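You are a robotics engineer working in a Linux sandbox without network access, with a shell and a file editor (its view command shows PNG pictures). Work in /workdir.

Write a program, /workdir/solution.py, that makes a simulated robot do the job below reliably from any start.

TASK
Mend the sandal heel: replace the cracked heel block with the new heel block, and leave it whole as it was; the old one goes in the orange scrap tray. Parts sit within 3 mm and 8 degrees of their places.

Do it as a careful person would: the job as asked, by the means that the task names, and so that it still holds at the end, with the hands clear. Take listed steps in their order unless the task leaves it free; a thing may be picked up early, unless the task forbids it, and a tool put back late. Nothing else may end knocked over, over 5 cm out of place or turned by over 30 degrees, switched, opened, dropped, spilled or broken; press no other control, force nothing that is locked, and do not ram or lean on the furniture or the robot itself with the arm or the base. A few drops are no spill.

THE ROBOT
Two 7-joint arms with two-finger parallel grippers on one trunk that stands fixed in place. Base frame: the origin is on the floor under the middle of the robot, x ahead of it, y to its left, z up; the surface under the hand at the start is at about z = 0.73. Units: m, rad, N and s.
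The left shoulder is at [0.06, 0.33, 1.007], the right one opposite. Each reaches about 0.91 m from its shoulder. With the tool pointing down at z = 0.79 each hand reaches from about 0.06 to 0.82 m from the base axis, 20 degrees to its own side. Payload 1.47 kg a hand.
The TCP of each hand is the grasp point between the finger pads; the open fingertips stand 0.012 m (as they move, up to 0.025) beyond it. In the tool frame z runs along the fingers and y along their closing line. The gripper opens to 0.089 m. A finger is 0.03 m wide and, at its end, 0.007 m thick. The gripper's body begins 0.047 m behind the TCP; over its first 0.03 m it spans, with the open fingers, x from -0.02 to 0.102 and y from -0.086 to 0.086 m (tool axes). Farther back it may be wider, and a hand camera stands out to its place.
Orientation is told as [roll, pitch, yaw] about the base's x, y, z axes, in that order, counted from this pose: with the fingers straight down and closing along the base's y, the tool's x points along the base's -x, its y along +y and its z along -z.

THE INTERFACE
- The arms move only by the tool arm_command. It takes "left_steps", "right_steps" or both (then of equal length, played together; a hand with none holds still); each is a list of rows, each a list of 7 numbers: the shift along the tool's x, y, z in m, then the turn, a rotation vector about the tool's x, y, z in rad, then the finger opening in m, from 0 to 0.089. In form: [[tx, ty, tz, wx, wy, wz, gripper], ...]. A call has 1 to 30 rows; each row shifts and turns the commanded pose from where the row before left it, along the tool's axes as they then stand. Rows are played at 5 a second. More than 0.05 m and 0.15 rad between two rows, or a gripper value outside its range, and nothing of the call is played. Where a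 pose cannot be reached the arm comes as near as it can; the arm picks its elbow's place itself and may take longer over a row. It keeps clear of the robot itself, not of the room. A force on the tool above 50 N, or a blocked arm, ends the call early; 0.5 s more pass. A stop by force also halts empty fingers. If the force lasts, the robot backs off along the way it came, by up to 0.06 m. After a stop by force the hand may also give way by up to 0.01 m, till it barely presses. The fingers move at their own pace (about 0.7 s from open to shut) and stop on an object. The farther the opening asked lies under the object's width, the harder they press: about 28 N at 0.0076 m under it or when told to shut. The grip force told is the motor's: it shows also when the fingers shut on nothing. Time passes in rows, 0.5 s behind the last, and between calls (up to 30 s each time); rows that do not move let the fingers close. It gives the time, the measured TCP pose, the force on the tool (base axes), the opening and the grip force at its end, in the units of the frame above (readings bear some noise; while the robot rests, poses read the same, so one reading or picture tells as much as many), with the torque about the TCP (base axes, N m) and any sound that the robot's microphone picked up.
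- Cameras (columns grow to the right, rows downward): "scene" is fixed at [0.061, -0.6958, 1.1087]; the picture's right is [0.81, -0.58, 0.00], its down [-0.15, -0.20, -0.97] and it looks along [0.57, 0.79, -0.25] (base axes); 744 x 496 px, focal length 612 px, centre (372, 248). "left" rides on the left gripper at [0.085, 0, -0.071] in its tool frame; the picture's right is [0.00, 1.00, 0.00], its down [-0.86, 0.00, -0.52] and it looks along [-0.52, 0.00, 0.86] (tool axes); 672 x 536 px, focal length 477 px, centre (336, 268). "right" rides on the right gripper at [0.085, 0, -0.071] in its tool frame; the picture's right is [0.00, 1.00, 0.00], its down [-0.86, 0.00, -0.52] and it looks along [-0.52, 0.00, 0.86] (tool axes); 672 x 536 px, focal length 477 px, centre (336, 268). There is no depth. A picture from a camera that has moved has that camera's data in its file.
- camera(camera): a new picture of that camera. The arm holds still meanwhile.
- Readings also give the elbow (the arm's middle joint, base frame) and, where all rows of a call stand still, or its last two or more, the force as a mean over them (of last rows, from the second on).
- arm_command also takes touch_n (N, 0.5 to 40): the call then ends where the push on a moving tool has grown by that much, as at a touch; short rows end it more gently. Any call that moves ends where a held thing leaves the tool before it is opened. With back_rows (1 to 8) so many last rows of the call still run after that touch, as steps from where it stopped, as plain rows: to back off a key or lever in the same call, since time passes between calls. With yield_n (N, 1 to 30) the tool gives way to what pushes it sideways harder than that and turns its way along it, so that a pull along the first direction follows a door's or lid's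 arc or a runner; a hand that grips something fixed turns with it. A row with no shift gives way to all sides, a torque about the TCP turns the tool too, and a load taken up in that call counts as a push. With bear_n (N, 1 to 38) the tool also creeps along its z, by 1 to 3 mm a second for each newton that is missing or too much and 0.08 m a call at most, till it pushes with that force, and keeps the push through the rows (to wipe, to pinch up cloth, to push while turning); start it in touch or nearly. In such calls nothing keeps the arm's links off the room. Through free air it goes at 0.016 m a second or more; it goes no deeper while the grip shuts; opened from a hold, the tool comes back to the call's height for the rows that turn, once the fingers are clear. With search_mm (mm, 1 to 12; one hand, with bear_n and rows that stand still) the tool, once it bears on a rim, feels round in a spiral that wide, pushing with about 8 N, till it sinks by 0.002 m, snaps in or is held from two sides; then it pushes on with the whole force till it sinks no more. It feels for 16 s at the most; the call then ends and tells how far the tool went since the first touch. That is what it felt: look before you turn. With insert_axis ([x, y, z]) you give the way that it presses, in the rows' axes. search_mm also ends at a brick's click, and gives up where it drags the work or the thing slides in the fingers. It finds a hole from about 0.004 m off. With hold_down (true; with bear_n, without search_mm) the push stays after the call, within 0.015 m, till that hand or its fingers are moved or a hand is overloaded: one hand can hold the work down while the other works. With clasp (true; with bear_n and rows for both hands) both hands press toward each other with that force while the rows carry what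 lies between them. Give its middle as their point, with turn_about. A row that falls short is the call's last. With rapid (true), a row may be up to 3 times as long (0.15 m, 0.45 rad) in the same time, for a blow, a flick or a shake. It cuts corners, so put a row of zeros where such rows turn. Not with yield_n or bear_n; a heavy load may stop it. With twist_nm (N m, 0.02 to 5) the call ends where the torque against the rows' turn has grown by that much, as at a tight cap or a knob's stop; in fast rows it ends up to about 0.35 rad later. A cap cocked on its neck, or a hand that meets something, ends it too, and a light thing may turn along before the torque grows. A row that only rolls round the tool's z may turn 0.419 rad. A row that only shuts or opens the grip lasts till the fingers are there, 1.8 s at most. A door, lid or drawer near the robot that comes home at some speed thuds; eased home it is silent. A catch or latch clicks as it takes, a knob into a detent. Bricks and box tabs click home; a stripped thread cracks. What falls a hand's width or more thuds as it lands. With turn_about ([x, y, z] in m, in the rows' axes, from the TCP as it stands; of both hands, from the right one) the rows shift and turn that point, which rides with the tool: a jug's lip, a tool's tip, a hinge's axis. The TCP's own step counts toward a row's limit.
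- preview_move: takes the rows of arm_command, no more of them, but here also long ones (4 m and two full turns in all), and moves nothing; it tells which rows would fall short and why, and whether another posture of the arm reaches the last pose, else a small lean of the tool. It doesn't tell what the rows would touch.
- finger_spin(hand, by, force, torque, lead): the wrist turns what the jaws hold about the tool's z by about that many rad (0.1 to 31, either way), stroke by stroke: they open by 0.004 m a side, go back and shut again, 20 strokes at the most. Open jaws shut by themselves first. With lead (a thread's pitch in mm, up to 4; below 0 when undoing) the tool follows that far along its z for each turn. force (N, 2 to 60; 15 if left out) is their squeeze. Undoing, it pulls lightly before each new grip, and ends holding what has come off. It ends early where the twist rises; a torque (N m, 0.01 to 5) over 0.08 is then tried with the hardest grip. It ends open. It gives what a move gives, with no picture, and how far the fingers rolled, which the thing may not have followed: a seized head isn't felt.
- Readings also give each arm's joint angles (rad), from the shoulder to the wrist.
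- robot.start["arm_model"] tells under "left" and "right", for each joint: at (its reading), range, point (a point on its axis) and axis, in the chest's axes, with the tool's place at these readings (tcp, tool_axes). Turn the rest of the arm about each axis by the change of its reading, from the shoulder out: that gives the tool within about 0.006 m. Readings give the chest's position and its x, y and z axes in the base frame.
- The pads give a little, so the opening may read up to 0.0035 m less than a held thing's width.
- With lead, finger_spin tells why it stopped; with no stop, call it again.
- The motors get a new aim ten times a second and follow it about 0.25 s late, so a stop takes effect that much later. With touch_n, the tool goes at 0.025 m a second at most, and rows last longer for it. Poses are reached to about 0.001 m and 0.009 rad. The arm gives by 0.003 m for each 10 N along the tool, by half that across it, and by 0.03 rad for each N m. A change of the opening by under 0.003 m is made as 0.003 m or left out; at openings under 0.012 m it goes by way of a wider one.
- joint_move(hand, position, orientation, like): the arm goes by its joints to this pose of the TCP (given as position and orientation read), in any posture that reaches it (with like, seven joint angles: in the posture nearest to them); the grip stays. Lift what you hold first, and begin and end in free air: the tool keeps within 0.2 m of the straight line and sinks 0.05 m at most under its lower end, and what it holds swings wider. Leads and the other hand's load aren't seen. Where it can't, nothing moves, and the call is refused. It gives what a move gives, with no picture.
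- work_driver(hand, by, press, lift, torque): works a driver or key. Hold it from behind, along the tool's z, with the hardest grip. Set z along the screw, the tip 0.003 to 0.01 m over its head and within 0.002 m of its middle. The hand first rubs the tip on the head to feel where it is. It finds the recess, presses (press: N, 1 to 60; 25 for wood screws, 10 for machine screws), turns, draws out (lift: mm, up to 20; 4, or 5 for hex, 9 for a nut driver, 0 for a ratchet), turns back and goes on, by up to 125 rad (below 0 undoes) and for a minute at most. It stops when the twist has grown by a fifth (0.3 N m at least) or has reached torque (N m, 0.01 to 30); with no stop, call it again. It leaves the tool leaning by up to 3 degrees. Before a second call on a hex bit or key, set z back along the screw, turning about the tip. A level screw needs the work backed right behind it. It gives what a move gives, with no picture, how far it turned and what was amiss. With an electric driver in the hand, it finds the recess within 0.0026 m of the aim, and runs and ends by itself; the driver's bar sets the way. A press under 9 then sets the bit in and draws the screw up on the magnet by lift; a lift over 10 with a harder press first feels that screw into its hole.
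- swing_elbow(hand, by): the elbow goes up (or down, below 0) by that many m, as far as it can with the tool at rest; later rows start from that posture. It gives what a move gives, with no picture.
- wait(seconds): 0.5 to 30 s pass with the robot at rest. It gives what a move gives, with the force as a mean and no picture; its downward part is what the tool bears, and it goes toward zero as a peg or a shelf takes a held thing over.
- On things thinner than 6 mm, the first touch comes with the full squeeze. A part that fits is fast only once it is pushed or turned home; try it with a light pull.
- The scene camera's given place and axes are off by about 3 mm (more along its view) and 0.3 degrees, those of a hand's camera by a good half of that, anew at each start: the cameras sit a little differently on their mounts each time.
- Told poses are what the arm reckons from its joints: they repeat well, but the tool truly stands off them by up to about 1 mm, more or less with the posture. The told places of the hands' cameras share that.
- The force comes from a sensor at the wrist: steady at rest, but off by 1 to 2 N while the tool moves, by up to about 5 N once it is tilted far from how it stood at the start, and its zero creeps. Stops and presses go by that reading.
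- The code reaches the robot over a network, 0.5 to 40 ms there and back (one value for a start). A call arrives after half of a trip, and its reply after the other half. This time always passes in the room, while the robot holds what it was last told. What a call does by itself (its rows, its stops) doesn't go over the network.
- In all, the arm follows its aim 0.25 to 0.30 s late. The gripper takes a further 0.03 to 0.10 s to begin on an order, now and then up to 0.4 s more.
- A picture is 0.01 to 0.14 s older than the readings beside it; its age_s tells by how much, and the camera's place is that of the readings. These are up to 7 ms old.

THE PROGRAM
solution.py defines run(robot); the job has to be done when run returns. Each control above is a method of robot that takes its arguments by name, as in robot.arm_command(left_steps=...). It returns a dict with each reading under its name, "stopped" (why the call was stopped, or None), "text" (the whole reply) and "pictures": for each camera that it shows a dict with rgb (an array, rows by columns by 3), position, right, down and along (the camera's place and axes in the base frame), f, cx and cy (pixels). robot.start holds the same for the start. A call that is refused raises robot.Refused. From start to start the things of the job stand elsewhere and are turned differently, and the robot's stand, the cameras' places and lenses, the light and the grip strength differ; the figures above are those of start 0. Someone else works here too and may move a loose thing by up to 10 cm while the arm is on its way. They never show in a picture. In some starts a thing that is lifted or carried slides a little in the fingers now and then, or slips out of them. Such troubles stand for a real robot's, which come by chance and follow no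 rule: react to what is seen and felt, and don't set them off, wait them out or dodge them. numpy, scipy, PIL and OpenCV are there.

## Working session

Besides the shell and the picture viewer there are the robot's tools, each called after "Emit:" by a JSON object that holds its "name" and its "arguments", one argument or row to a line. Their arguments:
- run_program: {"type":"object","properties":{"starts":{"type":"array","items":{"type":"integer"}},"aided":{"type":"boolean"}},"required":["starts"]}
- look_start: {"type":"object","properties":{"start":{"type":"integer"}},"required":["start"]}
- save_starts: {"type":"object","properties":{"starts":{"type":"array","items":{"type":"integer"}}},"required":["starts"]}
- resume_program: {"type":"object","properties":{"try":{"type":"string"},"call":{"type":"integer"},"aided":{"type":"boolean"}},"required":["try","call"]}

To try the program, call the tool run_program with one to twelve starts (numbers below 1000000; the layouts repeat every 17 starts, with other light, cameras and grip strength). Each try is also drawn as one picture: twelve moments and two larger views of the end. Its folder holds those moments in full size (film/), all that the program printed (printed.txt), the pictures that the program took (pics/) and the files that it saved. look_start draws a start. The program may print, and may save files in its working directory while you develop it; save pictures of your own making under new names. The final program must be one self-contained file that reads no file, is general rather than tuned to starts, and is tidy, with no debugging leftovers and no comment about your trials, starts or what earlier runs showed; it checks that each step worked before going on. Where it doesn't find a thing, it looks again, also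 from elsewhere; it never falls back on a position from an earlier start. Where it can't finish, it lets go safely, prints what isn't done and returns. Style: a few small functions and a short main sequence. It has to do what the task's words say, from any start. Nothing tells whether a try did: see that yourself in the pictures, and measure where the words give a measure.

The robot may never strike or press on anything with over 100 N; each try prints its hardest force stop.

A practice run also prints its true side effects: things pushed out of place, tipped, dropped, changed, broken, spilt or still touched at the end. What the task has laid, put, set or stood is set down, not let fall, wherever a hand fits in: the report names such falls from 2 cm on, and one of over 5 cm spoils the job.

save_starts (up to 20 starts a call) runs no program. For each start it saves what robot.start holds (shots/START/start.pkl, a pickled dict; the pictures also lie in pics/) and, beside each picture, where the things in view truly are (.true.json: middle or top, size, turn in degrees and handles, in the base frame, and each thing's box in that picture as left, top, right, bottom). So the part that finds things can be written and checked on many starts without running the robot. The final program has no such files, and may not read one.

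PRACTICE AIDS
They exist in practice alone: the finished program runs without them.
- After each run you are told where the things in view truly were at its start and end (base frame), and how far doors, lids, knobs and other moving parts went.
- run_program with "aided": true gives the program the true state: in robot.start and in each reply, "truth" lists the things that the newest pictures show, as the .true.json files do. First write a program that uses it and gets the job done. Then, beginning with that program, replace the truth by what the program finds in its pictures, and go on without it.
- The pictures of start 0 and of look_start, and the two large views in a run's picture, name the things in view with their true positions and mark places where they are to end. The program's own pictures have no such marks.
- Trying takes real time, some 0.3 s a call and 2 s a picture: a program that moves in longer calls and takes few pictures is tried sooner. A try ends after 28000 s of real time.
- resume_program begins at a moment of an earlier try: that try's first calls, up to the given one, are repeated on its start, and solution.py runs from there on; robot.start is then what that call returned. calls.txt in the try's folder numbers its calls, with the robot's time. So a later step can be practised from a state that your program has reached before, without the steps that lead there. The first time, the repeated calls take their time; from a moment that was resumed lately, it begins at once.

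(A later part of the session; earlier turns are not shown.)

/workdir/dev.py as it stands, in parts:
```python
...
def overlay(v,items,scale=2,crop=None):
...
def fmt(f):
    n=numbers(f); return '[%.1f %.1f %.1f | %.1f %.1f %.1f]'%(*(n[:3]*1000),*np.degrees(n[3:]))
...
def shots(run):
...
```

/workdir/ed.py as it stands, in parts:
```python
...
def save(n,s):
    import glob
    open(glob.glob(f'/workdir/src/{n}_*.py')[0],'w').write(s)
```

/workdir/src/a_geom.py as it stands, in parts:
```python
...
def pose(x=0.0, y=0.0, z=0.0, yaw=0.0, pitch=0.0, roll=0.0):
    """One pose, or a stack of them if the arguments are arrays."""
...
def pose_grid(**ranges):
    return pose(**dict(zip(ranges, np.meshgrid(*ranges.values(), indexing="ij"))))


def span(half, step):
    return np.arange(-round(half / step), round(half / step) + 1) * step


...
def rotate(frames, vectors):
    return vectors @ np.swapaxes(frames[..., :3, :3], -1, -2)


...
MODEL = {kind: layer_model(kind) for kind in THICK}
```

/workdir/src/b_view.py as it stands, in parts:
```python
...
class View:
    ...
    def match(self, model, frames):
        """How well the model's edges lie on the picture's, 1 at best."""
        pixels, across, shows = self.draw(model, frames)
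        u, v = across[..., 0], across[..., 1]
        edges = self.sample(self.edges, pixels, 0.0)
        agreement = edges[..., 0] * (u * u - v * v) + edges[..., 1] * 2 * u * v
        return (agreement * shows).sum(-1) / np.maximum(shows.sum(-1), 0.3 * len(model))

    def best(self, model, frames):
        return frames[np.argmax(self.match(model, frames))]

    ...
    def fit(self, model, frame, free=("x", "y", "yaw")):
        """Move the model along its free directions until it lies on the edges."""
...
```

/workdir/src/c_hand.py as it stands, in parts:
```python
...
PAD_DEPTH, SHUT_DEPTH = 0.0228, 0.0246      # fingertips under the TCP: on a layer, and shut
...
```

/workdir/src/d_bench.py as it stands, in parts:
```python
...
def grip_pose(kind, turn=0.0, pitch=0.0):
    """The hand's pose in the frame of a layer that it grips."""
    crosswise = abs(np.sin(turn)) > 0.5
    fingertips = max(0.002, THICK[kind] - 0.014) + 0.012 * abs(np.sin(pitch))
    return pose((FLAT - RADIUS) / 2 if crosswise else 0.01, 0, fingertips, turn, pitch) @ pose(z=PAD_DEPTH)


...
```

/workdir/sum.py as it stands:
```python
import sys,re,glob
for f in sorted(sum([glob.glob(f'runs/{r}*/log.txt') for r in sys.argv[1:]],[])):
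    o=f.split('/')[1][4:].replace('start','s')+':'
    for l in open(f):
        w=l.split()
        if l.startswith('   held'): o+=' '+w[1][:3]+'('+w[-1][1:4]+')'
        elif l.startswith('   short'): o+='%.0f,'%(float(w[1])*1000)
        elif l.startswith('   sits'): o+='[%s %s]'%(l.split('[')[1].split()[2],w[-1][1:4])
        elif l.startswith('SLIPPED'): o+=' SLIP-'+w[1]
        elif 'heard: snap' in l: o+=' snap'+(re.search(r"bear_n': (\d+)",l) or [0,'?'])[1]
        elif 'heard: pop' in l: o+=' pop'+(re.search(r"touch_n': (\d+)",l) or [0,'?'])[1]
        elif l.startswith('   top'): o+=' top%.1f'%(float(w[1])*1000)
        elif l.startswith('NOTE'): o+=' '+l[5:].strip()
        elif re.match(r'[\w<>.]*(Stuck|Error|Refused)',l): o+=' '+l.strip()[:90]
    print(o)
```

```bash
cd /workdir && python3 sum.py 014; cat slips.py; cat exp.py | head -50; cat dev.py
```

```text
s14: pop15 SLIP-old[0.2 .93] new(.84)38,25,11,-1,[-0.6 .90] SLIP-trim tri(.89)11,0,[0.4 .89] lif(.79)5,1,[0.9 .88] tip(.77)1,[0.9 .97] top0.9 snap26 top-0.4
s7: pop15 new(.83)38,23,8,-0,[-0.1 .90] tri(.90)12,1,[0.6 .87] lif(.81)8,3,1,[0.8 .89] tip(.66)1,[1.7 .94] top1.6 snap32 top0.5
import sys,re,glob
for f in sorted(sum([glob.glob(f'runs/{r}*/log.txt') for r in sys.argv[1:]],[])):
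    L=open(f).read().split('\n')
    for i,l in enumerate(L):
        if l.startswith('SLIPPED'):
            key={'old':'crac','new':'new '}.get(l.split()[1],l.split()[1])
            print('==',f.split('/')[1],l)
            prev=[x for x in L[:i] if re.match(r'\d+ t',x)][-2:]
            for x in prev: print('  ',re.sub(r' F \[.*?\]| el .* j7 \S+|bring>|\[-?0\.\d+, -?0\.\d+, -?\d\.\d+\] (?=F)','',x)[:250])
            for x in L[i:]:
                m=re.search(key+r'\[[^\]]*\]/-?\d+/\d+',x)
                if m: print('   ->',x.split()[0],m.group(0)); break
import pickle as _pk
def fake(robot):
    s=robot.start
    s.setdefault('chest position',[0,0,1.007]); s.setdefault('arm_model',{'left':{'point':[[0.06,0.33,0]]},'right':{'point':[[0.06,-0.33,0]]}})
    s['pictures']={c:robot.r.camera(camera=c)['pictures'][c] for c in('left','right')}
def run(robot):
    fake(robot); L=Hand(robot,'left'); L.opening=0.043
    p=numbers(L.pose); top=pose(*p[:3],-np.pi/2)
    for dx,dy in [(0,0),(0.001,0),(0.002,0),(0.001,0.001),(0.001,0.002),(0.002,0.002),(0,0.002),(0.001,0.003)]:
        L.settle(pose(dx,dy,-0.003)@top)
        L.press(1.5); L.press(3); L.press(6); L.look()
        L.press(1); L.aim=L.pose; L.move(top,0.004)
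import json,pickle,glob,time,sys
from PIL import Image
exec(''.join(open(f).read() for f in sorted(glob.glob('/workdir/src/*.py'))))
np.set_printoptions(precision=4,suppress=True,linewidth=200)
def pic(path):
    j=json.load(open(path+'.json')); j['rgb']=np.array(Image.open(path+'.png').convert('RGB')); return j
def overlay(v,items,scale=2,crop=None):
    im=cv2.resize(np.clip(255*(v.rgb/255)**0.8,0,255).astype(np.uint8),None,fx=scale,fy=scale,interpolation=cv2.INTER_CUBIC)
    for m,f in items:
        px,ac,sh=v.draw(m,f)
        for p in px[sh]: cv2.circle(im,tuple(np.round(((p+0.5)*scale-0.5)*16).astype(int)),20,(255,0,0),-1,cv2.LINE_AA,4)
    if crop:
        c=((px[sh].mean(0)+0.5)*scale).astype(int); h=crop*scale//2
        im=np.pad(im,((h,h),(h,h),(0,0)))[max(c[1],0):max(c[1],0)+2*h,max(c[0],0):max(c[0],0)+2*h]
    return im
def true_pose(t):
    return pose(*t['centre'][:2],t['foot_top_z'][0],np.radians(t['yaw']))@pose(0.002)
def fmt(f):
    n=numbers(f); return '[%.1f %.1f %.1f | %.1f %.1f %.1f]'%(*(n[:3]*1000),*np.degrees(n[3:]))
def log(*a): print(*a)
NAMES={'heel tip':'tip','heel lift':'lift','heel trim':'trim','new heel block':'new block','cracked heel block':'old block'}
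import re,os
def shots(run):
    if not os.path.exists(f'{run}/shots.json'): return
    S=json.load(open(f'{run}/shots.json'))
    files=sorted(f[:-4] for f in glob.glob(f'{run}/pics/*.png') if not os.path.basename(f).startswith('000'))
    m=re.search(r'   (?:seat|calib) \[[^\]]*\] \[([^\]]*)\]',open(f'{run}/log.txt').read())
    es=np.array(m.group(1).split(),float) if m else np.zeros(3)
    tc={c:np.median(pic(f'{run}/pics/000_{c}')['rgb'][:180].reshape(-1,3),0) for c in('left','right')}
    for s,f in zip(S,files):
        s['file']=f
        if s['cam']=='scene': continue
        s['hand']=pose(*s['pos'],*s['ori'][::-1])@pose(yaw=np.pi)
        s['T']={NAMES.get(t['name'],t['name']):t for t in s['truth'] or []}
        s['view']=lambda s=s:View(pic(s['file']),tc[s['cam']],rotate(s['hand'],es if s['cam']=='left' else np.zeros(3)))
        yield s
def held_kind(s):
    if not 0.044<s['width']<0.056: return None
    tipp=(s['hand']@pose(z=-0.019))[:3,3]
    c=[(norm((np.array(t['centre'])-tipp)*(.3,.3,1)),k) for k,t in s['T'].items() if k in THICK]
    return min(c)[1] if c and min(c)[0]<0.015 else None
```

Emit:
{"name": "run_program", "arguments": {
  "starts": [16,28,30,32,2,5,9,10],
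  "aided": true
}}

```text
start 16: the program ran to its end; ended at 417 s after 300 calls; force stops 0; side effects: none; picture: runs/015_start16/film.png
truly, at the start (base frame, m): new heel block middle [0.651, 0.316, 0.743], turned -62.0 degrees; heel trim middle [0.71, 0.182, 0.848], turned -90.0 degrees; heel lift middle [0.71, 0.182, 0.856], turned -90.0 degrees; heel tip middle [0.71, 0.182, 0.865], turned -90.0 degrees; cracked heel block middle [0.71, 0.182, 0.831], turned -90.0 degrees; orange scrap tray top [0.67, -0.145, 0.734], turned -90.0 degrees; lasted sandal middle [0.71, 0.092, 0.804], turned -90.0 degrees; letter i slug middle [0.63, 0.405, 0.742], turned -90.0 degrees; figure seven slug middle [0.63, 0.455, 0.742], turned -90.0 degrees
truly, at the end (base frame, m): new heel block middle [0.71, 0.182, 0.831], turned -90.0 degrees; heel trim middle [0.71, 0.182, 0.848], turned -90.0 degrees; heel lift middle [0.711, 0.182, 0.856], turned -90.0 degrees; heel tip middle [0.71, 0.183, 0.865], turned -89.0 degrees; cracked heel block middle [0.668, -0.143, 0.747], turned 0.0 degrees; letter i slug middle [0.63, 0.405, 0.742], turned -90.0 degrees; figure seven slug middle [0.63, 0.455, 0.742], turned -90.0 degrees; letter l slug middle [0.69, 0.405, 0.742], turned -90.0 degrees; letter r slug middle [0.69, 0.455, 0.742], turned -90.0 degrees; keeper plate middle [0.625, 0.597, 0.734], turned -90.0 degrees; thumb nut middle [0.755, 0.4, 0.738], turned 180.0 degrees; thumb nut middle [0.755, 0.46, 0.738], turned 180.0 degrees

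start 28: the program ran to its end; ended at 381 s after 275 calls; force stops 0; side effects: none; picture: runs/015_start28/film.png
truly, at the start (base frame, m): new heel block middle [0.467, 0.077, 0.743], turned -134.0 degrees; heel trim middle [0.61, 0.132, 0.848], turned -90.0 degrees; heel lift middle [0.61, 0.132, 0.856], turned -90.0 degrees; heel tip middle [0.61, 0.132, 0.865], turned -90.0 degrees; cracked heel block middle [0.61, 0.132, 0.831], turned -90.0 degrees; orange scrap tray top [0.57, -0.195, 0.734], turned -90.0 degrees; lasted sandal middle [0.61, 0.042, 0.804], turned -90.0 degrees; letter i slug middle [0.53, 0.355, 0.742], turned -90.0 degrees; figure seven slug middle [0.53, 0.405, 0.742], turned -90.0 degrees; letter l slug middle [0.59, 0.355, 0.742], turned -90.0 degrees; letter r slug middle [0.59, 0.405, 0.742], turned -90.0 degrees; scrap tray middle [0.57, -0.195, 0.745], turned -90.0 degrees; heeling cradle middle [0.61, 0.045, 0.777], turned -90.0 degrees; thumb nut middle [0.655, 0.35, 0.738], turned 180.0 degrees; thumb nut middle [0.655, 0.41, 0.738], turned 180.0 degrees
truly, at the end (base frame, m): new heel block middle [0.61, 0.133, 0.831], turned -90.0 degrees; heel trim middle [0.61, 0.132, 0.848], turned -90.0 degrees; heel lift middle [0.61, 0.133, 0.856], turned -89.0 degrees; heel tip middle [0.61, 0.133, 0.865], turned -89.0 degrees; cracked heel block middle [0.567, -0.197, 0.747], turned 0.0 degrees; figure seven slug middle [0.53, 0.405, 0.742], turned -90.0 degrees; letter i slug middle [0.53, 0.355, 0.742], turned -90.0 degrees; keeper plate middle [0.525, 0.547, 0.734], turned -90.0 degrees; letter r slug middle [0.59, 0.405, 0.742], turned -90.0 degrees; letter l slug middle [0.59, 0.355, 0.742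], turned -90.0 degrees; thumb nut middle [0.655, 0.41, 0.738], turned 180.0 degrees; type holder middle [0.671, 0.547, 0.753], turned -90.0 degrees; thumb nut middle [0.655, 0.35, 0.738], turned 180.0 degrees; scrap tray middle [0.57, -0.195, 0.745], turned -90.0 degrees

start 30: the program ran to its end; ended at 357 s after 251 calls; force stops 0; side effects: none; picture: runs/015_start30/film.png
truly, at the start (base frame, m): new heel block middle [0.486, 0.187, 0.743], turned 141.0 degrees; heel trim middle [0.66, 0.183, 0.848], turned -90.0 degrees; heel lift middle [0.66, 0.183, 0.856], turned -90.0 degrees; heel tip middle [0.66, 0.183, 0.865], turned -90.0 degrees; cracked heel block middle [0.66, 0.182, 0.831], turned -90.0 degrees; orange scrap tray top [0.62, -0.145, 0.734], turned -90.0 degrees; letter i slug middle [0.58, 0.405, 0.742], turned -90.0 degrees; figure seven slug middle [0.58, 0.455, 0.742], turned -90.0 degrees; letter l slug middle [0.64, 0.405, 0.742], turned -90.0 degrees; letter r slug middle [0.64, 0.455, 0.742], turned -90.0 degrees; lasted sandal middle [0.66, 0.092, 0.804], turned -90.0 degrees; thumb nut middle [0.705, 0.4, 0.738], turned -180.0 degrees
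truly, at the end (base frame, m): new heel block middle [0.66, 0.183, 0.831], turned -90.0 degrees; heel trim middle [0.66, 0.183, 0.848], turned -89.0 degrees; heel lift middle [0.66, 0.183, 0.856], turned -90.0 degrees; heel tip middle [0.66, 0.183, 0.865], turned -89.0 degrees; cracked heel block middle [0.621, -0.148, 0.747], turned 0.0 degrees; orange scrap tray top [0.62, -0.145, 0.734], turned -90.0 degrees; letter i slug middle [0.58, 0.405, 0.742], turned -90.0 degrees; figure seven slug middle [0.58, 0.455, 0.742], turned -90.0 degrees; letter l slug middle [0.64, 0.405, 0.742], turned -90.0 degrees; letter r slug middle [0.64, 0.455, 0.742], turned -90.0 degrees; keeper plate middle [0.575, 0.597, 0.734], turned -90.0 degrees; thumb nut middle [0.705, 0.4, 0.738], turned -180.0 degrees; thumb nut middle [0.705, 0.46, 0.738], turned -180.0 degrees; type holder middle [0.721, 0.597, 0.753], turned -90.0 degrees; scrap tray middle [0.62, -0.145, 0.745], turned -90.0 degrees

start 32: the program ran to its end; ended at 375 s after 271 calls; force stops 0; side effects: none; picture: runs/015_start32/film.png
truly, at the start (base frame, m): new heel block middle [0.592, 0.219, 0.743], turned -90.0 degrees; heel trim middle [0.61, 0.132, 0.848], turned -90.0 degrees; heel lift middle [0.61, 0.132, 0.856], turned -90.0 degrees; heel tip middle [0.61, 0.132, 0.865], turned -90.0 degrees; cracked heel block middle [0.61, 0.132, 0.831], turned -90.0 degrees; orange scrap tray top [0.57, -0.195, 0.734], turned -90.0 degrees; letter i slug middle [0.53, 0.355, 0.742], turned -90.0 degrees; figure seven slug middle [0.53, 0.405, 0.742], turned -90.0 degrees; letter l slug middle [0.59, 0.355, 0.742], turned -90.0 degrees; letter r slug middle [0.59, 0.405, 0.742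], turned -90.0 degrees; lasted sandal middle [0.61, 0.042, 0.804], turned -90.0 degrees; thumb nut middle [0.655, 0.35, 0.738], turned 180.0 degrees; thumb nut middle [0.655, 0.41, 0.738], turned 180.0 degrees; scrap tray middle [0.57, -0.195, 0.745], turned -90.0 degrees; keeper plate middle [0.525, 0.547, 0.734], turned -90.0 degrees; heeling cradle middle [0.61, 0.045, 0.777], turned -90.0 degrees
truly, at the end (base frame, m): new heel block middle [0.61, 0.133, 0.831], turned -90.0 degrees; heel trim middle [0.61, 0.132, 0.848], turned -90.0 degrees; heel lift middle [0.61, 0.133, 0.856], turned -90.0 degrees; heel tip middle [0.61, 0.133, 0.865], turned -89.0 degrees; cracked heel block middle [0.569, -0.198, 0.747], turned 0.0 degrees; orange scrap tray top [0.57, -0.195, 0.734], turned -90.0 degrees; figure seven slug middle [0.53, 0.405, 0.742], turned -90.0 degrees; letter i slug middle [0.53, 0.355, 0.742], turned -90.0 degrees; keeper plate middle [0.525, 0.547, 0.734], turned -90.0 degrees; letter r slug middle [0.59, 0.405, 0.742], turned -90.0 degrees; letter l slug middle [0.59, 0.355, 0.742], turned -90.0 degrees; thumb nut middle [0.655, 0.41, 0.738], turned 180.0 degrees; type holder middle [0.671, 0.547, 0.753], turned -90.0 degrees; thumb nut middle [0.655, 0.35, 0.738], turned 180.0 degrees; scrap tray middle [0.57, -0.195, 0.745], turned -90.0 degrees; letter a slug middle [0.53, 0.69, 0.742], turned -90.0 degrees

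start 2: the program ran to its end; ended at 382 s after 272 calls; force stops 0; side effects: none; picture: runs/015_start2/film.png
truly, at the start (base frame, m): new heel block middle [0.537, 0.259, 0.743], turned 115.0 degrees; heel trim middle [0.61, 0.132, 0.848], turned -90.0 degrees; heel lift middle [0.61, 0.132, 0.856], turned -90.0 degrees; heel tip middle [0.61, 0.132, 0.865], turned -90.0 degrees; cracked heel block middle [0.61, 0.132, 0.831], turned -90.0 degrees; orange scrap tray top [0.57, -0.195, 0.734], turned -90.0 degrees; letter i slug middle [0.53, 0.355, 0.742], turned -90.0 degrees; figure seven slug middle [0.53, 0.405, 0.742], turned -90.0 degrees; letter l slug middle [0.59, 0.355, 0.742], turned -90.0 degrees; letter r slug middle [0.59, 0.405, 0.742], turned -90.0 degrees; lasted sandal middle [0.61, 0.042, 0.804], turned -90.0 degrees; thumb nut middle [0.655, 0.35, 0.738], turned 180.0 degrees; thumb nut middle [0.655, 0.41, 0.738], turned 180.0 degrees; keeper plate middle [0.525, 0.547, 0.734], turned -90.0 degrees; scrap tray middle [0.57, -0.195, 0.745], turned -90.0 degrees; heeling cradle middle [0.61, 0.045, 0.777], turned -90.0 degrees
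truly, at the end (base frame, m): new heel block middle [0.61, 0.132, 0.831], turned -90.0 degrees; heel trim middle [0.611, 0.132, 0.848], turned -90.0 degrees; heel lift middle [0.611, 0.133, 0.856], turned -90.0 degrees; heel tip middle [0.611, 0.133, 0.865], turned -88.0 degrees; cracked heel block middle [0.568, -0.195, 0.747], turned 0.0 degrees; figure seven slug middle [0.53, 0.405, 0.742], turned -90.0 degrees; letter i slug middle [0.53, 0.355, 0.742], turned -90.0 degrees; keeper plate middle [0.525, 0.547, 0.734], turned -90.0 degrees; letter r slug middle [0.59, 0.405, 0.742], turned -90.0 degrees; letter l slug middle [0.59, 0.355, 0.742], turned -90.0 degrees; thumb nut middle [0.655, 0.41, 0.738], turned 180.0 degrees; type holder middle [0.671, 0.547, 0.753], turned -90.0 degrees; thumb nut middle [0.655, 0.35, 0.738], turned 180.0 degrees; scrap tray middle [0.57, -0.195, 0.745], turned -90.0 degrees

start 5: the program ran to its end; ended at 217 s after 147 calls; force stops 0; side effects: none; picture: runs/015_start5/film.png
truly, at the start (base frame, m): new heel block middle [0.712, 0.158, 0.743], turned 101.0 degrees; heel trim middle [0.61, 0.133, 0.848], turned -90.0 degrees; heel lift middle [0.61, 0.133, 0.856], turned -90.0 degrees; heel tip middle [0.61, 0.133, 0.865], turned -90.0 degrees; cracked heel block middle [0.61, 0.132, 0.831], turned -90.0 degrees; orange scrap tray top [0.57, -0.195, 0.734], turned -90.0 degrees; lasted sandal middle [0.61, 0.042, 0.804], turned -90.0 degrees; letter i slug middle [0.53, 0.355, 0.742], turned -90.0 degrees; figure seven slug middle [0.53, 0.405, 0.742], turned -90.0 degrees; letter l slug middle [0.59, 0.355, 0.742], turned -90.0 degrees; scrap tray middle [0.57, -0.195, 0.745], turned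 -90.0 degrees; letter r slug middle [0.59, 0.405, 0.742], turned -90.0 degrees
truly, at the end (base frame, m): new heel block middle [0.705, 0.091, 0.743], turned 99.0 degrees; heel trim middle [0.452, 0.312, 0.734], turned -90.0 degrees; heel lift middle [0.42, 0.121, 0.734], turned -90.0 degrees; heel tip middle [0.451, 0.211, 0.734], turned -90.0 degrees; cracked heel block middle [0.565, -0.193, 0.747], turned 0.0 degrees; lasted sandal middle [0.61, 0.043, 0.804], turned -90.0 degrees; heel leaflet middle [0.872, 0.297, 0.863], turned -89.0 degrees; heeling cradle middle [0.61, 0.045, 0.777], turned -90.0 degrees; thumb nut middle [0.655, 0.35, 0.738], turned -180.0 degrees; letter l slug middle [0.59, 0.355, 0.742], turned -90.0 degrees; thumb nut middle [0.655, 0.41, 0.738], turned -180.0 degrees; letter i slug middle [0.53, 0.355, 0.742], turned -90.0 degrees; letter r slug middle [0.59, 0.405, 0.742], turned -90.0 degrees; scrap tray middle [0.57, -0.195, 0.745], turned -90.0 degrees; figure seven slug middle [0.53, 0.405, 0.742], turned -90.0 degrees
FAILED Stuck('there is no room to take the new block')

start 9: the program ran to its end; ended at 355 s after 266 calls; force stops 0; side effects: none; picture: runs/015_start9/film.png
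truly, at the start (base frame, m): new heel block middle [0.687, 0.283, 0.743], turned -101.0 degrees; heel trim middle [0.71, 0.183, 0.848], turned -90.0 degrees; heel lift middle [0.71, 0.183, 0.856], turned -90.0 degrees; heel tip middle [0.71, 0.183, 0.865], turned -90.0 degrees; cracked heel block middle [0.71, 0.182, 0.831], turned -90.0 degrees; orange scrap tray top [0.67, -0.145, 0.734], turned -90.0 degrees; scrap tray middle [0.67, -0.145, 0.745], turned -90.0 degrees
truly, at the end (base frame, m): new heel block middle [0.71, 0.183, 0.831], turned -90.0 degrees; heel trim middle [0.711, 0.183, 0.848], turned -90.0 degrees; heel lift middle [0.71, 0.183, 0.856], turned -90.0 degrees; heel tip middle [0.71, 0.183, 0.865], turned -89.0 degrees; cracked heel block middle [0.669, -0.148, 0.747], turned 0.0 degrees; letter i slug middle [0.63, 0.405, 0.742], turned -90.0 degrees; figure seven slug middle [0.63, 0.455, 0.742], turned -90.0 degrees; letter l slug middle [0.69, 0.405, 0.742], turned -90.0 degrees; letter r slug middle [0.69, 0.455, 0.742], turned -90.0 degrees; keeper plate middle [0.625, 0.597, 0.734], turned -90.0 degrees; thumb nut middle [0.755, 0.4, 0.738], turned -180.0 degrees; thumb nut middle [0.755, 0.46, 0.738], turned -180.0 degrees

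start 10: the program ran to its end; ended at 373 s after 274 calls; force stops 0; side effects: none; picture: runs/015_start10/film.png
truly, at the start (base frame, m): new heel block middle [0.483, 0.226, 0.743], turned 138.0 degrees; heel trim middle [0.66, 0.082, 0.848], turned -90.0 degrees; heel lift middle [0.66, 0.082, 0.856], turned -90.0 degrees; heel tip middle [0.66, 0.082, 0.865], turned -90.0 degrees; cracked heel block middle [0.66, 0.082, 0.831], turned -90.0 degrees; orange scrap tray top [0.62, -0.245, 0.734], turned -90.0 degrees; letter i slug middle [0.58, 0.305, 0.742], turned -90.0 degrees; figure seven slug middle [0.58, 0.355, 0.742], turned -90.0 degrees; letter l slug middle [0.64, 0.305, 0.742], turned -90.0 degrees; letter r slug middle [0.64, 0.355, 0.742], turned -90.0 degrees
truly, at the end (base frame, m): new heel block middle [0.66, 0.082, 0.831], turned -91.0 degrees; heel trim middle [0.66, 0.083, 0.848], turned -90.0 degrees; heel lift middle [0.661, 0.082, 0.856], turned -90.0 degrees; heel tip middle [0.66, 0.083, 0.865], turned -87.0 degrees; cracked heel block middle [0.619, -0.245, 0.747], turned 0.0 degrees; orange scrap tray top [0.62, -0.245, 0.734], turned -90.0 degrees; figure seven slug middle [0.58, 0.355, 0.742], turned -90.0 degrees; keeper plate middle [0.575, 0.497, 0.734], turned -90.0 degrees; letter i slug middle [0.58, 0.305, 0.742], turned -90.0 degrees; letter r slug middle [0.64, 0.355, 0.742], turned -90.0 degrees; letter l slug middle [0.64, 0.305, 0.742], turned -90.0 degrees; scrap tray middle [0.62, -0.245, 0.745], turned -90.0 degrees; letter a slug middle [0.58, 0.64, 0.742], turned -90.0 degrees; type holder middle [0.721, 0.497, 0.753], turned -90.0 degrees; thumb nut middle [0.705, 0.36, 0.738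], turned 180.0 degrees; letter p slug middle [0.58, 0.69, 0.742], turned -90.0 degrees
```

```bash
cd /workdir && python3 sum.py 015; python3 slips.py 015; grep -n "PIC\|grip\|SLIP" runs/015_start5/log.txt | tail -12 | cut -c1-260
```

```text
s10: pop15 SLIP-new new(.88)35,19,2,[0.0 .89] tri(.89)10,-0,[0.4 .86] lif(.85)11,3,-1,[0.8 .88] tip(.79)2,[0.4 .97] top0.1 snap26 top-0.8
s16: pop15 SLIP-new new(.87)36,18,1,[-0.4 .90] tri(.87)13,4,-0,[0.0 .90] SLIP-lift lif(.75)9,9,7,-3,[-2.7 .87] tip(.68)3,3,[0.6 .96] top1.1 snap32 top-0.0
s2: pop15 new(.83)38,23,8,-0,[-0.1 .88] tri(.88)11,-0,[-0.1 .87] lif(.69)5,-0,[0.1 .88] tip(.65)4,4,4,4,4,4,4,4,4, tip(.79)1,[-0.8 .96] top-0.2 snap38 top-1.3
s28: pop15 new(.81)37,21,6,-1,[0.0 .88] tri(.85)10,-0,[0.2 .89] lif(.75)5,1,[0.8 .89] tip(.65)5,5,5,5,5,5,5,5,5, tip(.73)2,[0.6 .94] top0.6 snap32 top-0.5
s30: pop15 new(.86)37,21,5,-1,[-0.3 .91] tri(.91)10,0,[0.8 .88] lif(.77)2,-0,[-0.2 .88] tip(.79)-1,[-0.4 .97] top-0.6 snap26 top-1.8
s32: pop15 new(.80)37,21,6,0,[0.1 .90] tri(.86)14,2,[0.1 .89] lif(.79)6,-1,[-0.1 .87] tip(.64)6,6,6,6,6,6,6,6,6, tip(.82)1,[0.7 .96] top0.8 snap26 top-0.4
s5: pop15 SLIP-new <run_path>.Stuck: there is no room to take the new block
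s9: pop15 new(.83)33,16,-0,[-0.2 .90] tri(.88)8,-0,[0.4 .88] lif(.76)2,[1.2 .87] tip(.69)1,[0.9 .96] top1.5 snap32 top0.3
== 015_start10 SLIPPED new block
   138 t205 L pick_up>grasp>settle>move 1  [0.4739, 0.2354, 0.7647] F [-0.1, -0.1, -0.3] w 0.0664  
   139 t206 L pick_up>grasp>grip 1  [0.4739, 0.2355, 0.7648] F [-0.2, -0.1, -0.1] w 0.0433  
   -> 141 new [520,309,743]/131/0
== 015_start16 SLIPPED new block
   145 t215 L pick_up>grasp>grip 1  [0.6561, 0.3059, 0.7642] F [-0.1, 0.3, -0.1] w 0.0521  
   146 t216 L pick_up>shift>move 4  [0.6562, 0.3055, 0.8142] F [-0.1, 0.1, 0.5] w 0.0433 STOP:stopped in row 4 (left hand): the held thing left the tool; the comman ['stopped in row 4 (left hand): the held thing left the tool; the commanded pose is now 
   -> 148 new [654,304,743]/-47/0
== 015_start16 SLIPPED lift
   218 t311 L pick_up>grasp>settle>move 1  [0.521, 0.16, 0.7562] F [0.6, -0.2, 5.7] w 0.0672  
   219 t312 L pick_up>grasp>grip 1  [0.518, 0.1609, 0.7537] F [-2.0, 1.1, 5.8] w 0.0437  
   -> 221 lift[571,124,734]/-90/0
== 015_start5 SLIPPED new block
   137 t201 L pick_up>grasp>settle>move 1  [0.7091, 0.1747, 0.7663] F [-0.3, -0.1, 0.2] w 0.0664  
   138 t202 L pick_up>grasp>grip 1  [0.7091, 0.1747, 0.7664] F [-0.4, -0.1, 0.1] w 0.0432  
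   -> 140 new [705,91,743]/99/0
135:123 t181 R bring>scrap>set_down>grip 1  [0.5786, -0.1936, 0.769] [0.0, -0.004, 3.14] F [0.0, -0.1, 0.0] w 0.0664 el 1.23 j7 0.429  
137:125 PIC right bring>locate>look new [712,158,743]/101/0 trim[452,312,734]/-90/0 lift[420,121,734]/-90/0 tip[451,211,734]/-90/0 crac[565,-193,747]/0/0 scra[570,-195,745]/-90/0 last[610,43,804]/-90/0
139:   grip new block left [14.5 0.0 36.7 | 0.0 11.5 0.0] 0.005
146:132 PIC left bring>pick_up>look>look new [712,158,743]/101/0 trim[452,312,734]/-90/0 lift[420,121,734]/-90/0 tip[451,211,734]/-90/0 crac[565,-193,747]/0/0 last[610,43,804]/-90/0 scra[570,-195,745]/-90/0
153:138 t202 L bring>pick_up>grasp>grip 1  [0.7091, 0.1747, 0.7664] [0.001, -0.202, -1.381] F [-0.4, -0.1, 0.1] w 0.0432 el 1.16 j7 1.677  
154:SLIPPED new block
155:139 t203 L bring>grip 1  [0.7091, 0.1747, 0.7664] [0.001, -0.202, -1.381] F [-0.4, -0.2, 0.1] w 0.0664 el 1.16 j7 1.677  
156:140 PIC left bring>locate>look new [705,91,743]/99/0 trim[452,312,734]/-90/0 lift[420,121,734]/-90/0 tip[451,211,734]/-90/0 crac[565,-193,747]/0/0 last[610,43,804]/-90/0
161:144 PIC left bring>locate>search>tour>look>look new [705,91,743]/99/0 trim[452,312,734]/-90/0 lift[420,121,734]/-90/0 tip[451,211,734]/-90/0 crac[565,-193,747]/0/0 last[610,43,804]/-90/0 scra[570,-195,745]/-90/0
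164:147 PIC left bring>locate>search>tour>look>look new [705,91,743]/99/0 trim[452,312,734]/-90/0 lift[420,121,734]/-90/0 tip[451,211,734]/-90/0 crac[565,-193,747]/0/0 last[610,43,804]/-90/0 scra[570,-195,745]/-90/0
176:    hand, grip = choose_grip(bench, kind, goal)
178:  File "solution.py", line 651, in choose_grip
```

View /workdir/runs/015_start5/film.png

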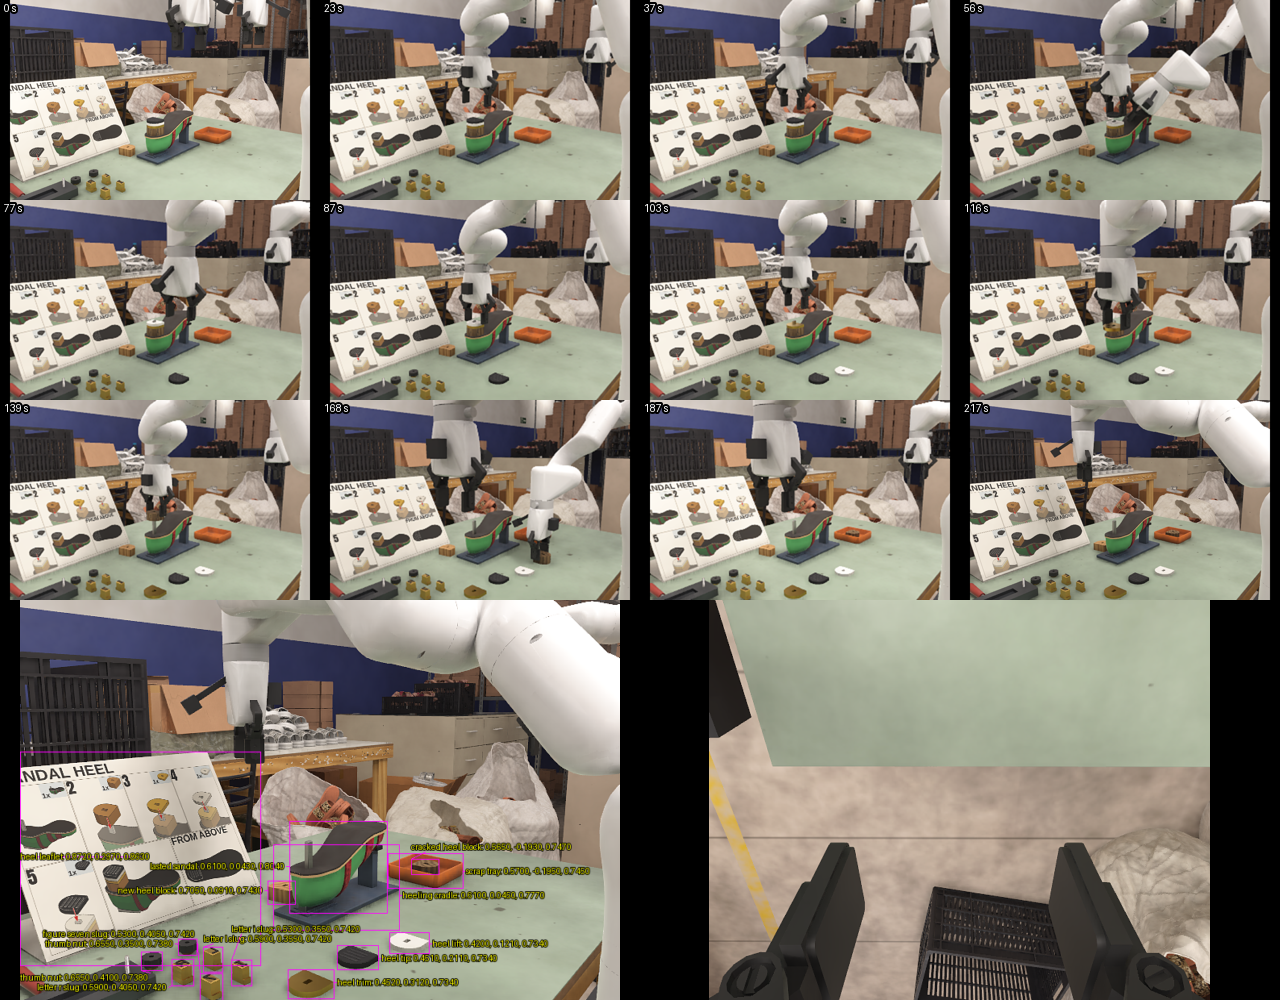

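```bash
cd /workdir && for s in 2 28 32; do grep -n -A2 -B1 "held tip" runs/015_start$s/log.txt | cut -c1-230; done; cat t9.py
```

```text
261-223 PIC left bring>mount>line_up>look>look new [609,133,831]/-90/0 trim[610,133,848]/-90/0 lift[609,133,856]/-90/0 tip[609,163,891]/-90/0 crac[568,-195,747]/0/0 last[610,43,804]/-90/0 scra[570,-195,745]/-90/0
262:   held tip [3.2 -0.0 -0.9 | 0.0 7.2 -0.0] 0.6522437389772231
263-   seat 3 [609.1 130.6 819.3 | -90.1 -0.0 0.0] 0.7677364079667508
264-224 t309 L bring>mount>line_up>move 1  [0.6092, 0.1512, 0.9069] [-0.002, 0.002, 1.565] F [0.2, 0.0, 0.0] w 0.0505 el 1.25 j7 -1.145  
--
290-241 PIC left bring>mount>line_up>look>look new [609,133,831]/-90/0 trim[610,133,848]/-90/0 lift[609,133,856]/-90/0 tip[609,166,889]/-90/7 crac[568,-195,747]/0/0 last[610,43,804]/-90/0 scra[570,-195,745]/-90/0
291:   held tip [-3.7 0.1 1.1 | 0.0 -7.1 -0.0] 0.7939384841850644
292-   seat 3 [609.5 131.0 819.2 | -90.1 -0.0 0.0] 0.7672282357790737
293-242 t338 L bring>mount>line_up>move 1  [0.6088, 0.1563, 0.9064] [-0.005, 0.127, 1.571] F [0.3, 0.3, 0.2] w 0.0519 el 1.26 j7 -1.255  
266-228 PIC left bring>mount>line_up>look>look new [609,133,831]/-90/0 trim[609,133,848]/-89/0 lift[609,133,856]/-89/0 tip[610,163,889]/-90/0 crac[567,-197,747]/0/0 last[610,43,804]/-90/0 scra[570,-195,745]/-90/0
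267:   held tip [3.8 -0.0 0.0 | -0.0 6.5 0.0] 0.6553490681576507
268-   seat 3 [609.0 130.5 818.2 | -90.4 -0.0 0.0] 0.800675611377387
269-229 t312 L bring>mount>line_up>move 1  [0.6098, 0.1511, 0.904] [0.002, 0.0, 1.559] F [-0.1, 0.1, -0.3] w 0.0504 el 1.25 j7 -1.199  
--
296-247 PIC left bring>mount>line_up>look>look new [609,133,831]/-90/0 trim[609,133,848]/-89/0 lift[609,133,856]/-89/0 tip[609,166,888]/-90/6 crac[567,-197,747]/0/0 last[610,43,804]/-90/0 scra[570,-195,745]/-90/0
297:   held tip [-3.6 0.1 0.3 | -0.0 -6.8 0.0] 0.7362100482065186
298-   seat 3 [609.3 130.8 818.1 | -90.4 -0.0 0.0] 0.7729292989801657
299-248 t342 L bring>mount>line_up>move 1  [0.6092, 0.1563, 0.9049] [0.0, 0.112, 1.565] F [0.1, 0.2, -0.2] w 0.0519 el 1.26 j7 -1.295  
265-227 PIC left bring>mount>line_up>look>look new [609,133,831]/-90/0 trim[609,133,848]/-90/0 lift[610,133,856]/-90/0 tip[609,162,892]/-90/0 crac[569,-198,747]/0/0 last[610,43,804]/-90/0 scra[570,-195,745]/-90/0
266:   held tip [5.2 -0.0 0.7 | -0.0 6.0 0.0] 0.645059013618383
267-   seat 3 [609.2 130.4 818.2 | -90.3 -0.0 0.0] 0.8475311956075967
268-228 t310 L bring>mount>line_up>move 1  [0.6091, 0.1497, 0.9051] [-0.002, 0.0, 1.569] F [-0.1, -0.2, -0.1] w 0.05 el 1.25 j7 -1.166  
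--
295-246 PIC left bring>mount>line_up>look>look new [609,133,831]/-90/0 trim[609,133,848]/-90/0 lift[610,133,856]/-90/0 tip[609,168,889]/-90/6 crac[569,-198,747]/0/0 last[610,43,804]/-90/0 scra[570,-195,745]/-90/0
296:   held tip [-4.9 0.0 -0.6 | 0.0 -6.2 0.0] 0.8294811410930395
297-   seat 3 [609.2 130.4 818.7 | -90.3 -0.0 0.0] 0.7880440009426658
298-247 t339 L bring>mount>line_up>move 1  [0.6089, 0.1578, 0.9049] [-0.002, 0.108, 1.567] F [0.2, -0.1, 0.1] w 0.052 el 1.26 j7 -1.274  
from dev import *
import types, dev
dev.log=lambda *a:None
data=[]
for run in sorted(sum([glob.glob('runs/%s_*'%a) for a in sys.argv[1:]],[])):
    seen=set()
    for s in shots(run):
        k=held_kind(s) if s['cam']=='left' else None
        if not k or not('line_up' in s['who'] or 'mount>look' in s['who']) or k in seen or 'heeling cradle' not in s['T']: continue
        seen.add(k)
        t=s['T']['heeling cradle']; seat=pose(t['centre'][0]-0.0005,t['centre'][1]+0.0857,0.818,-np.pi/2)
        stack=sorted([q for q in THICK if q!=k and q in s['T'] and norm(np.array(s['T'][q]['centre'][:2])-seat[:2,3])<0.005],key=LEVEL.get)
        t=s['T'][k]
        if t['tilt']>1: continue
        tp=true_pose(t); tp[2,3]=t['centre'][2]-(0.0047 if k=='tip' else THICK[k]/2)
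        turn=round(wrap(numbers(s['hand'])[3]-np.radians(t['yaw']))/(np.pi/2))*np.pi/2
        data.append((s,s['view'](),k,seat,stack,tp,turn))
def trial(name,rad=0.026,gap=0.0,drop=False,tipth=0.008):
    def arc(z, first, last, count):
        return np.array([[(rad * np.cos(a), rad * np.sin(a), z), (-np.sin(a), np.cos(a), 0), (0, 0, 1)] for a in np.linspace(first, last, 2 * count + 1)[1::2]])
    dev.arc=arc; dev.THICK['tip']=tipth
    R={}
    for s,v,k,seat,stack,tp,turn in data:
        held=inv(grip_pose(k,turn,round(numbers(s['hand'])[4]/0.2)*0.2)); w=s['width']-gap
        pads = s['hand'] @ pose(z=-PAD_DEPTH); layer = pose(z=PAD_DEPTH) @ held
        model = rotate(layer, dev.layer_model(k)); model[:, 0] += layer[:3, 3]
        if drop: model=model[np.abs(model[:,0,1])<w/2-0.001]
        model[:, 0, 1] = model[:, 0, 1].clip(-w / 2, w / 2)
        slides = pose_grid(x=span(0.003, 0.0007), z=span(0.003, 0.0007), pitch=span(0.06, 0.03))
        part = v.fit(model, v.best(model, pads @ slides), ("x", "y", "z", "pitch"))@layer
        b=types.SimpleNamespace(seat=seat.copy(),stack=stack); see_seat(v,b)
        e=((part-tp)[:3,3]-(b.seat-seat)[:3,3])*1000
        R.setdefault(k[:3]+str(round(turn)%6),[]).append(np.r_[e[1:],np.degrees(numbers(part)[4])])
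    print(name,' | '.join('%s '%k+' '.join('%.1f±%.1f'%ab for ab in zip(np.mean(v,0),np.std(v,0))) for k,v in R.items() if len(v)>2))
trial('base')
trial('r85',0.02585)
trial('r85 gap.3',0.02585,0.0003)
trial('r85 drop',0.02585,drop=True)
trial('r75 drop',0.02575,drop=True)
trial('r75 gap.4',0.02575,0.0004)
trial('r75 gap.4 t78',0.02575,0.0004,tipth=0.0078)
```

```bash
cd /workdir && cat > t10.py <<'E'
from dev import *
import types, dev
ims=[]
for run,n in (('015_start2',223),('015_start28',228),('015_start32',227)):
    for s in shots('runs/'+run):
        if s['n']!=n: continue
        v=s['view'](); held=inv(grip_pose('tip',0,0)); w=s['width']
        pads = s['hand'] @ pose(z=-PAD_DEPTH); layer = pose(z=PAD_DEPTH) @ held
        model = rotate(layer, MODEL['tip']); model[:, 0] += layer[:3, 3]
        model[:, 0, 1] = model[:, 0, 1].clip(0.0003-w / 2, w / 2-0.0003)
        slides = pose_grid(x=span(0.005, 0.0007), z=span(0.006, 0.0007) - 0.002, pitch=span(0.27, 0.03))
        a=v.fit(model, v.best(model, pads @ slides), ("x", "y", "z", "pitch"))
        b=v.fit(model,pads,("x", "y", "z", "pitch"))
        print(fmt(inv(pads)@a),v.match(model,a),fmt(inv(pads)@b),v.match(model,b),v.match(model,pads))
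        ims.append(np.vstack([overlay(v,[(model,f)],2,300) for f in (a,b)]))
Image.fromarray(np.hstack(ims)).save('o.png')
E
python3 t10.py
```

```text
[3.1 -0.1 -0.9 | -0.0 7.2 -0.0] 0.6522530092102625 [-0.7 0.0 -0.1 | 0.0 0.4 -0.0] 0.5594042994300992 0.6108320801049717
[0.2 -0.0 0.8 | 0.0 -0.3 0.0] 0.6123126679332882 [0.2 -0.0 0.8 | 0.0 -0.3 0.0] 0.6120136510106555 0.6017652089889625
[-0.1 0.3 -0.0 | 0.0 0.0 -0.0] 0.7132900247929679 [-0.1 0.3 -0.0 | -0.0 0.0 0.0] 0.7132915654353965 0.6734859623358664
```

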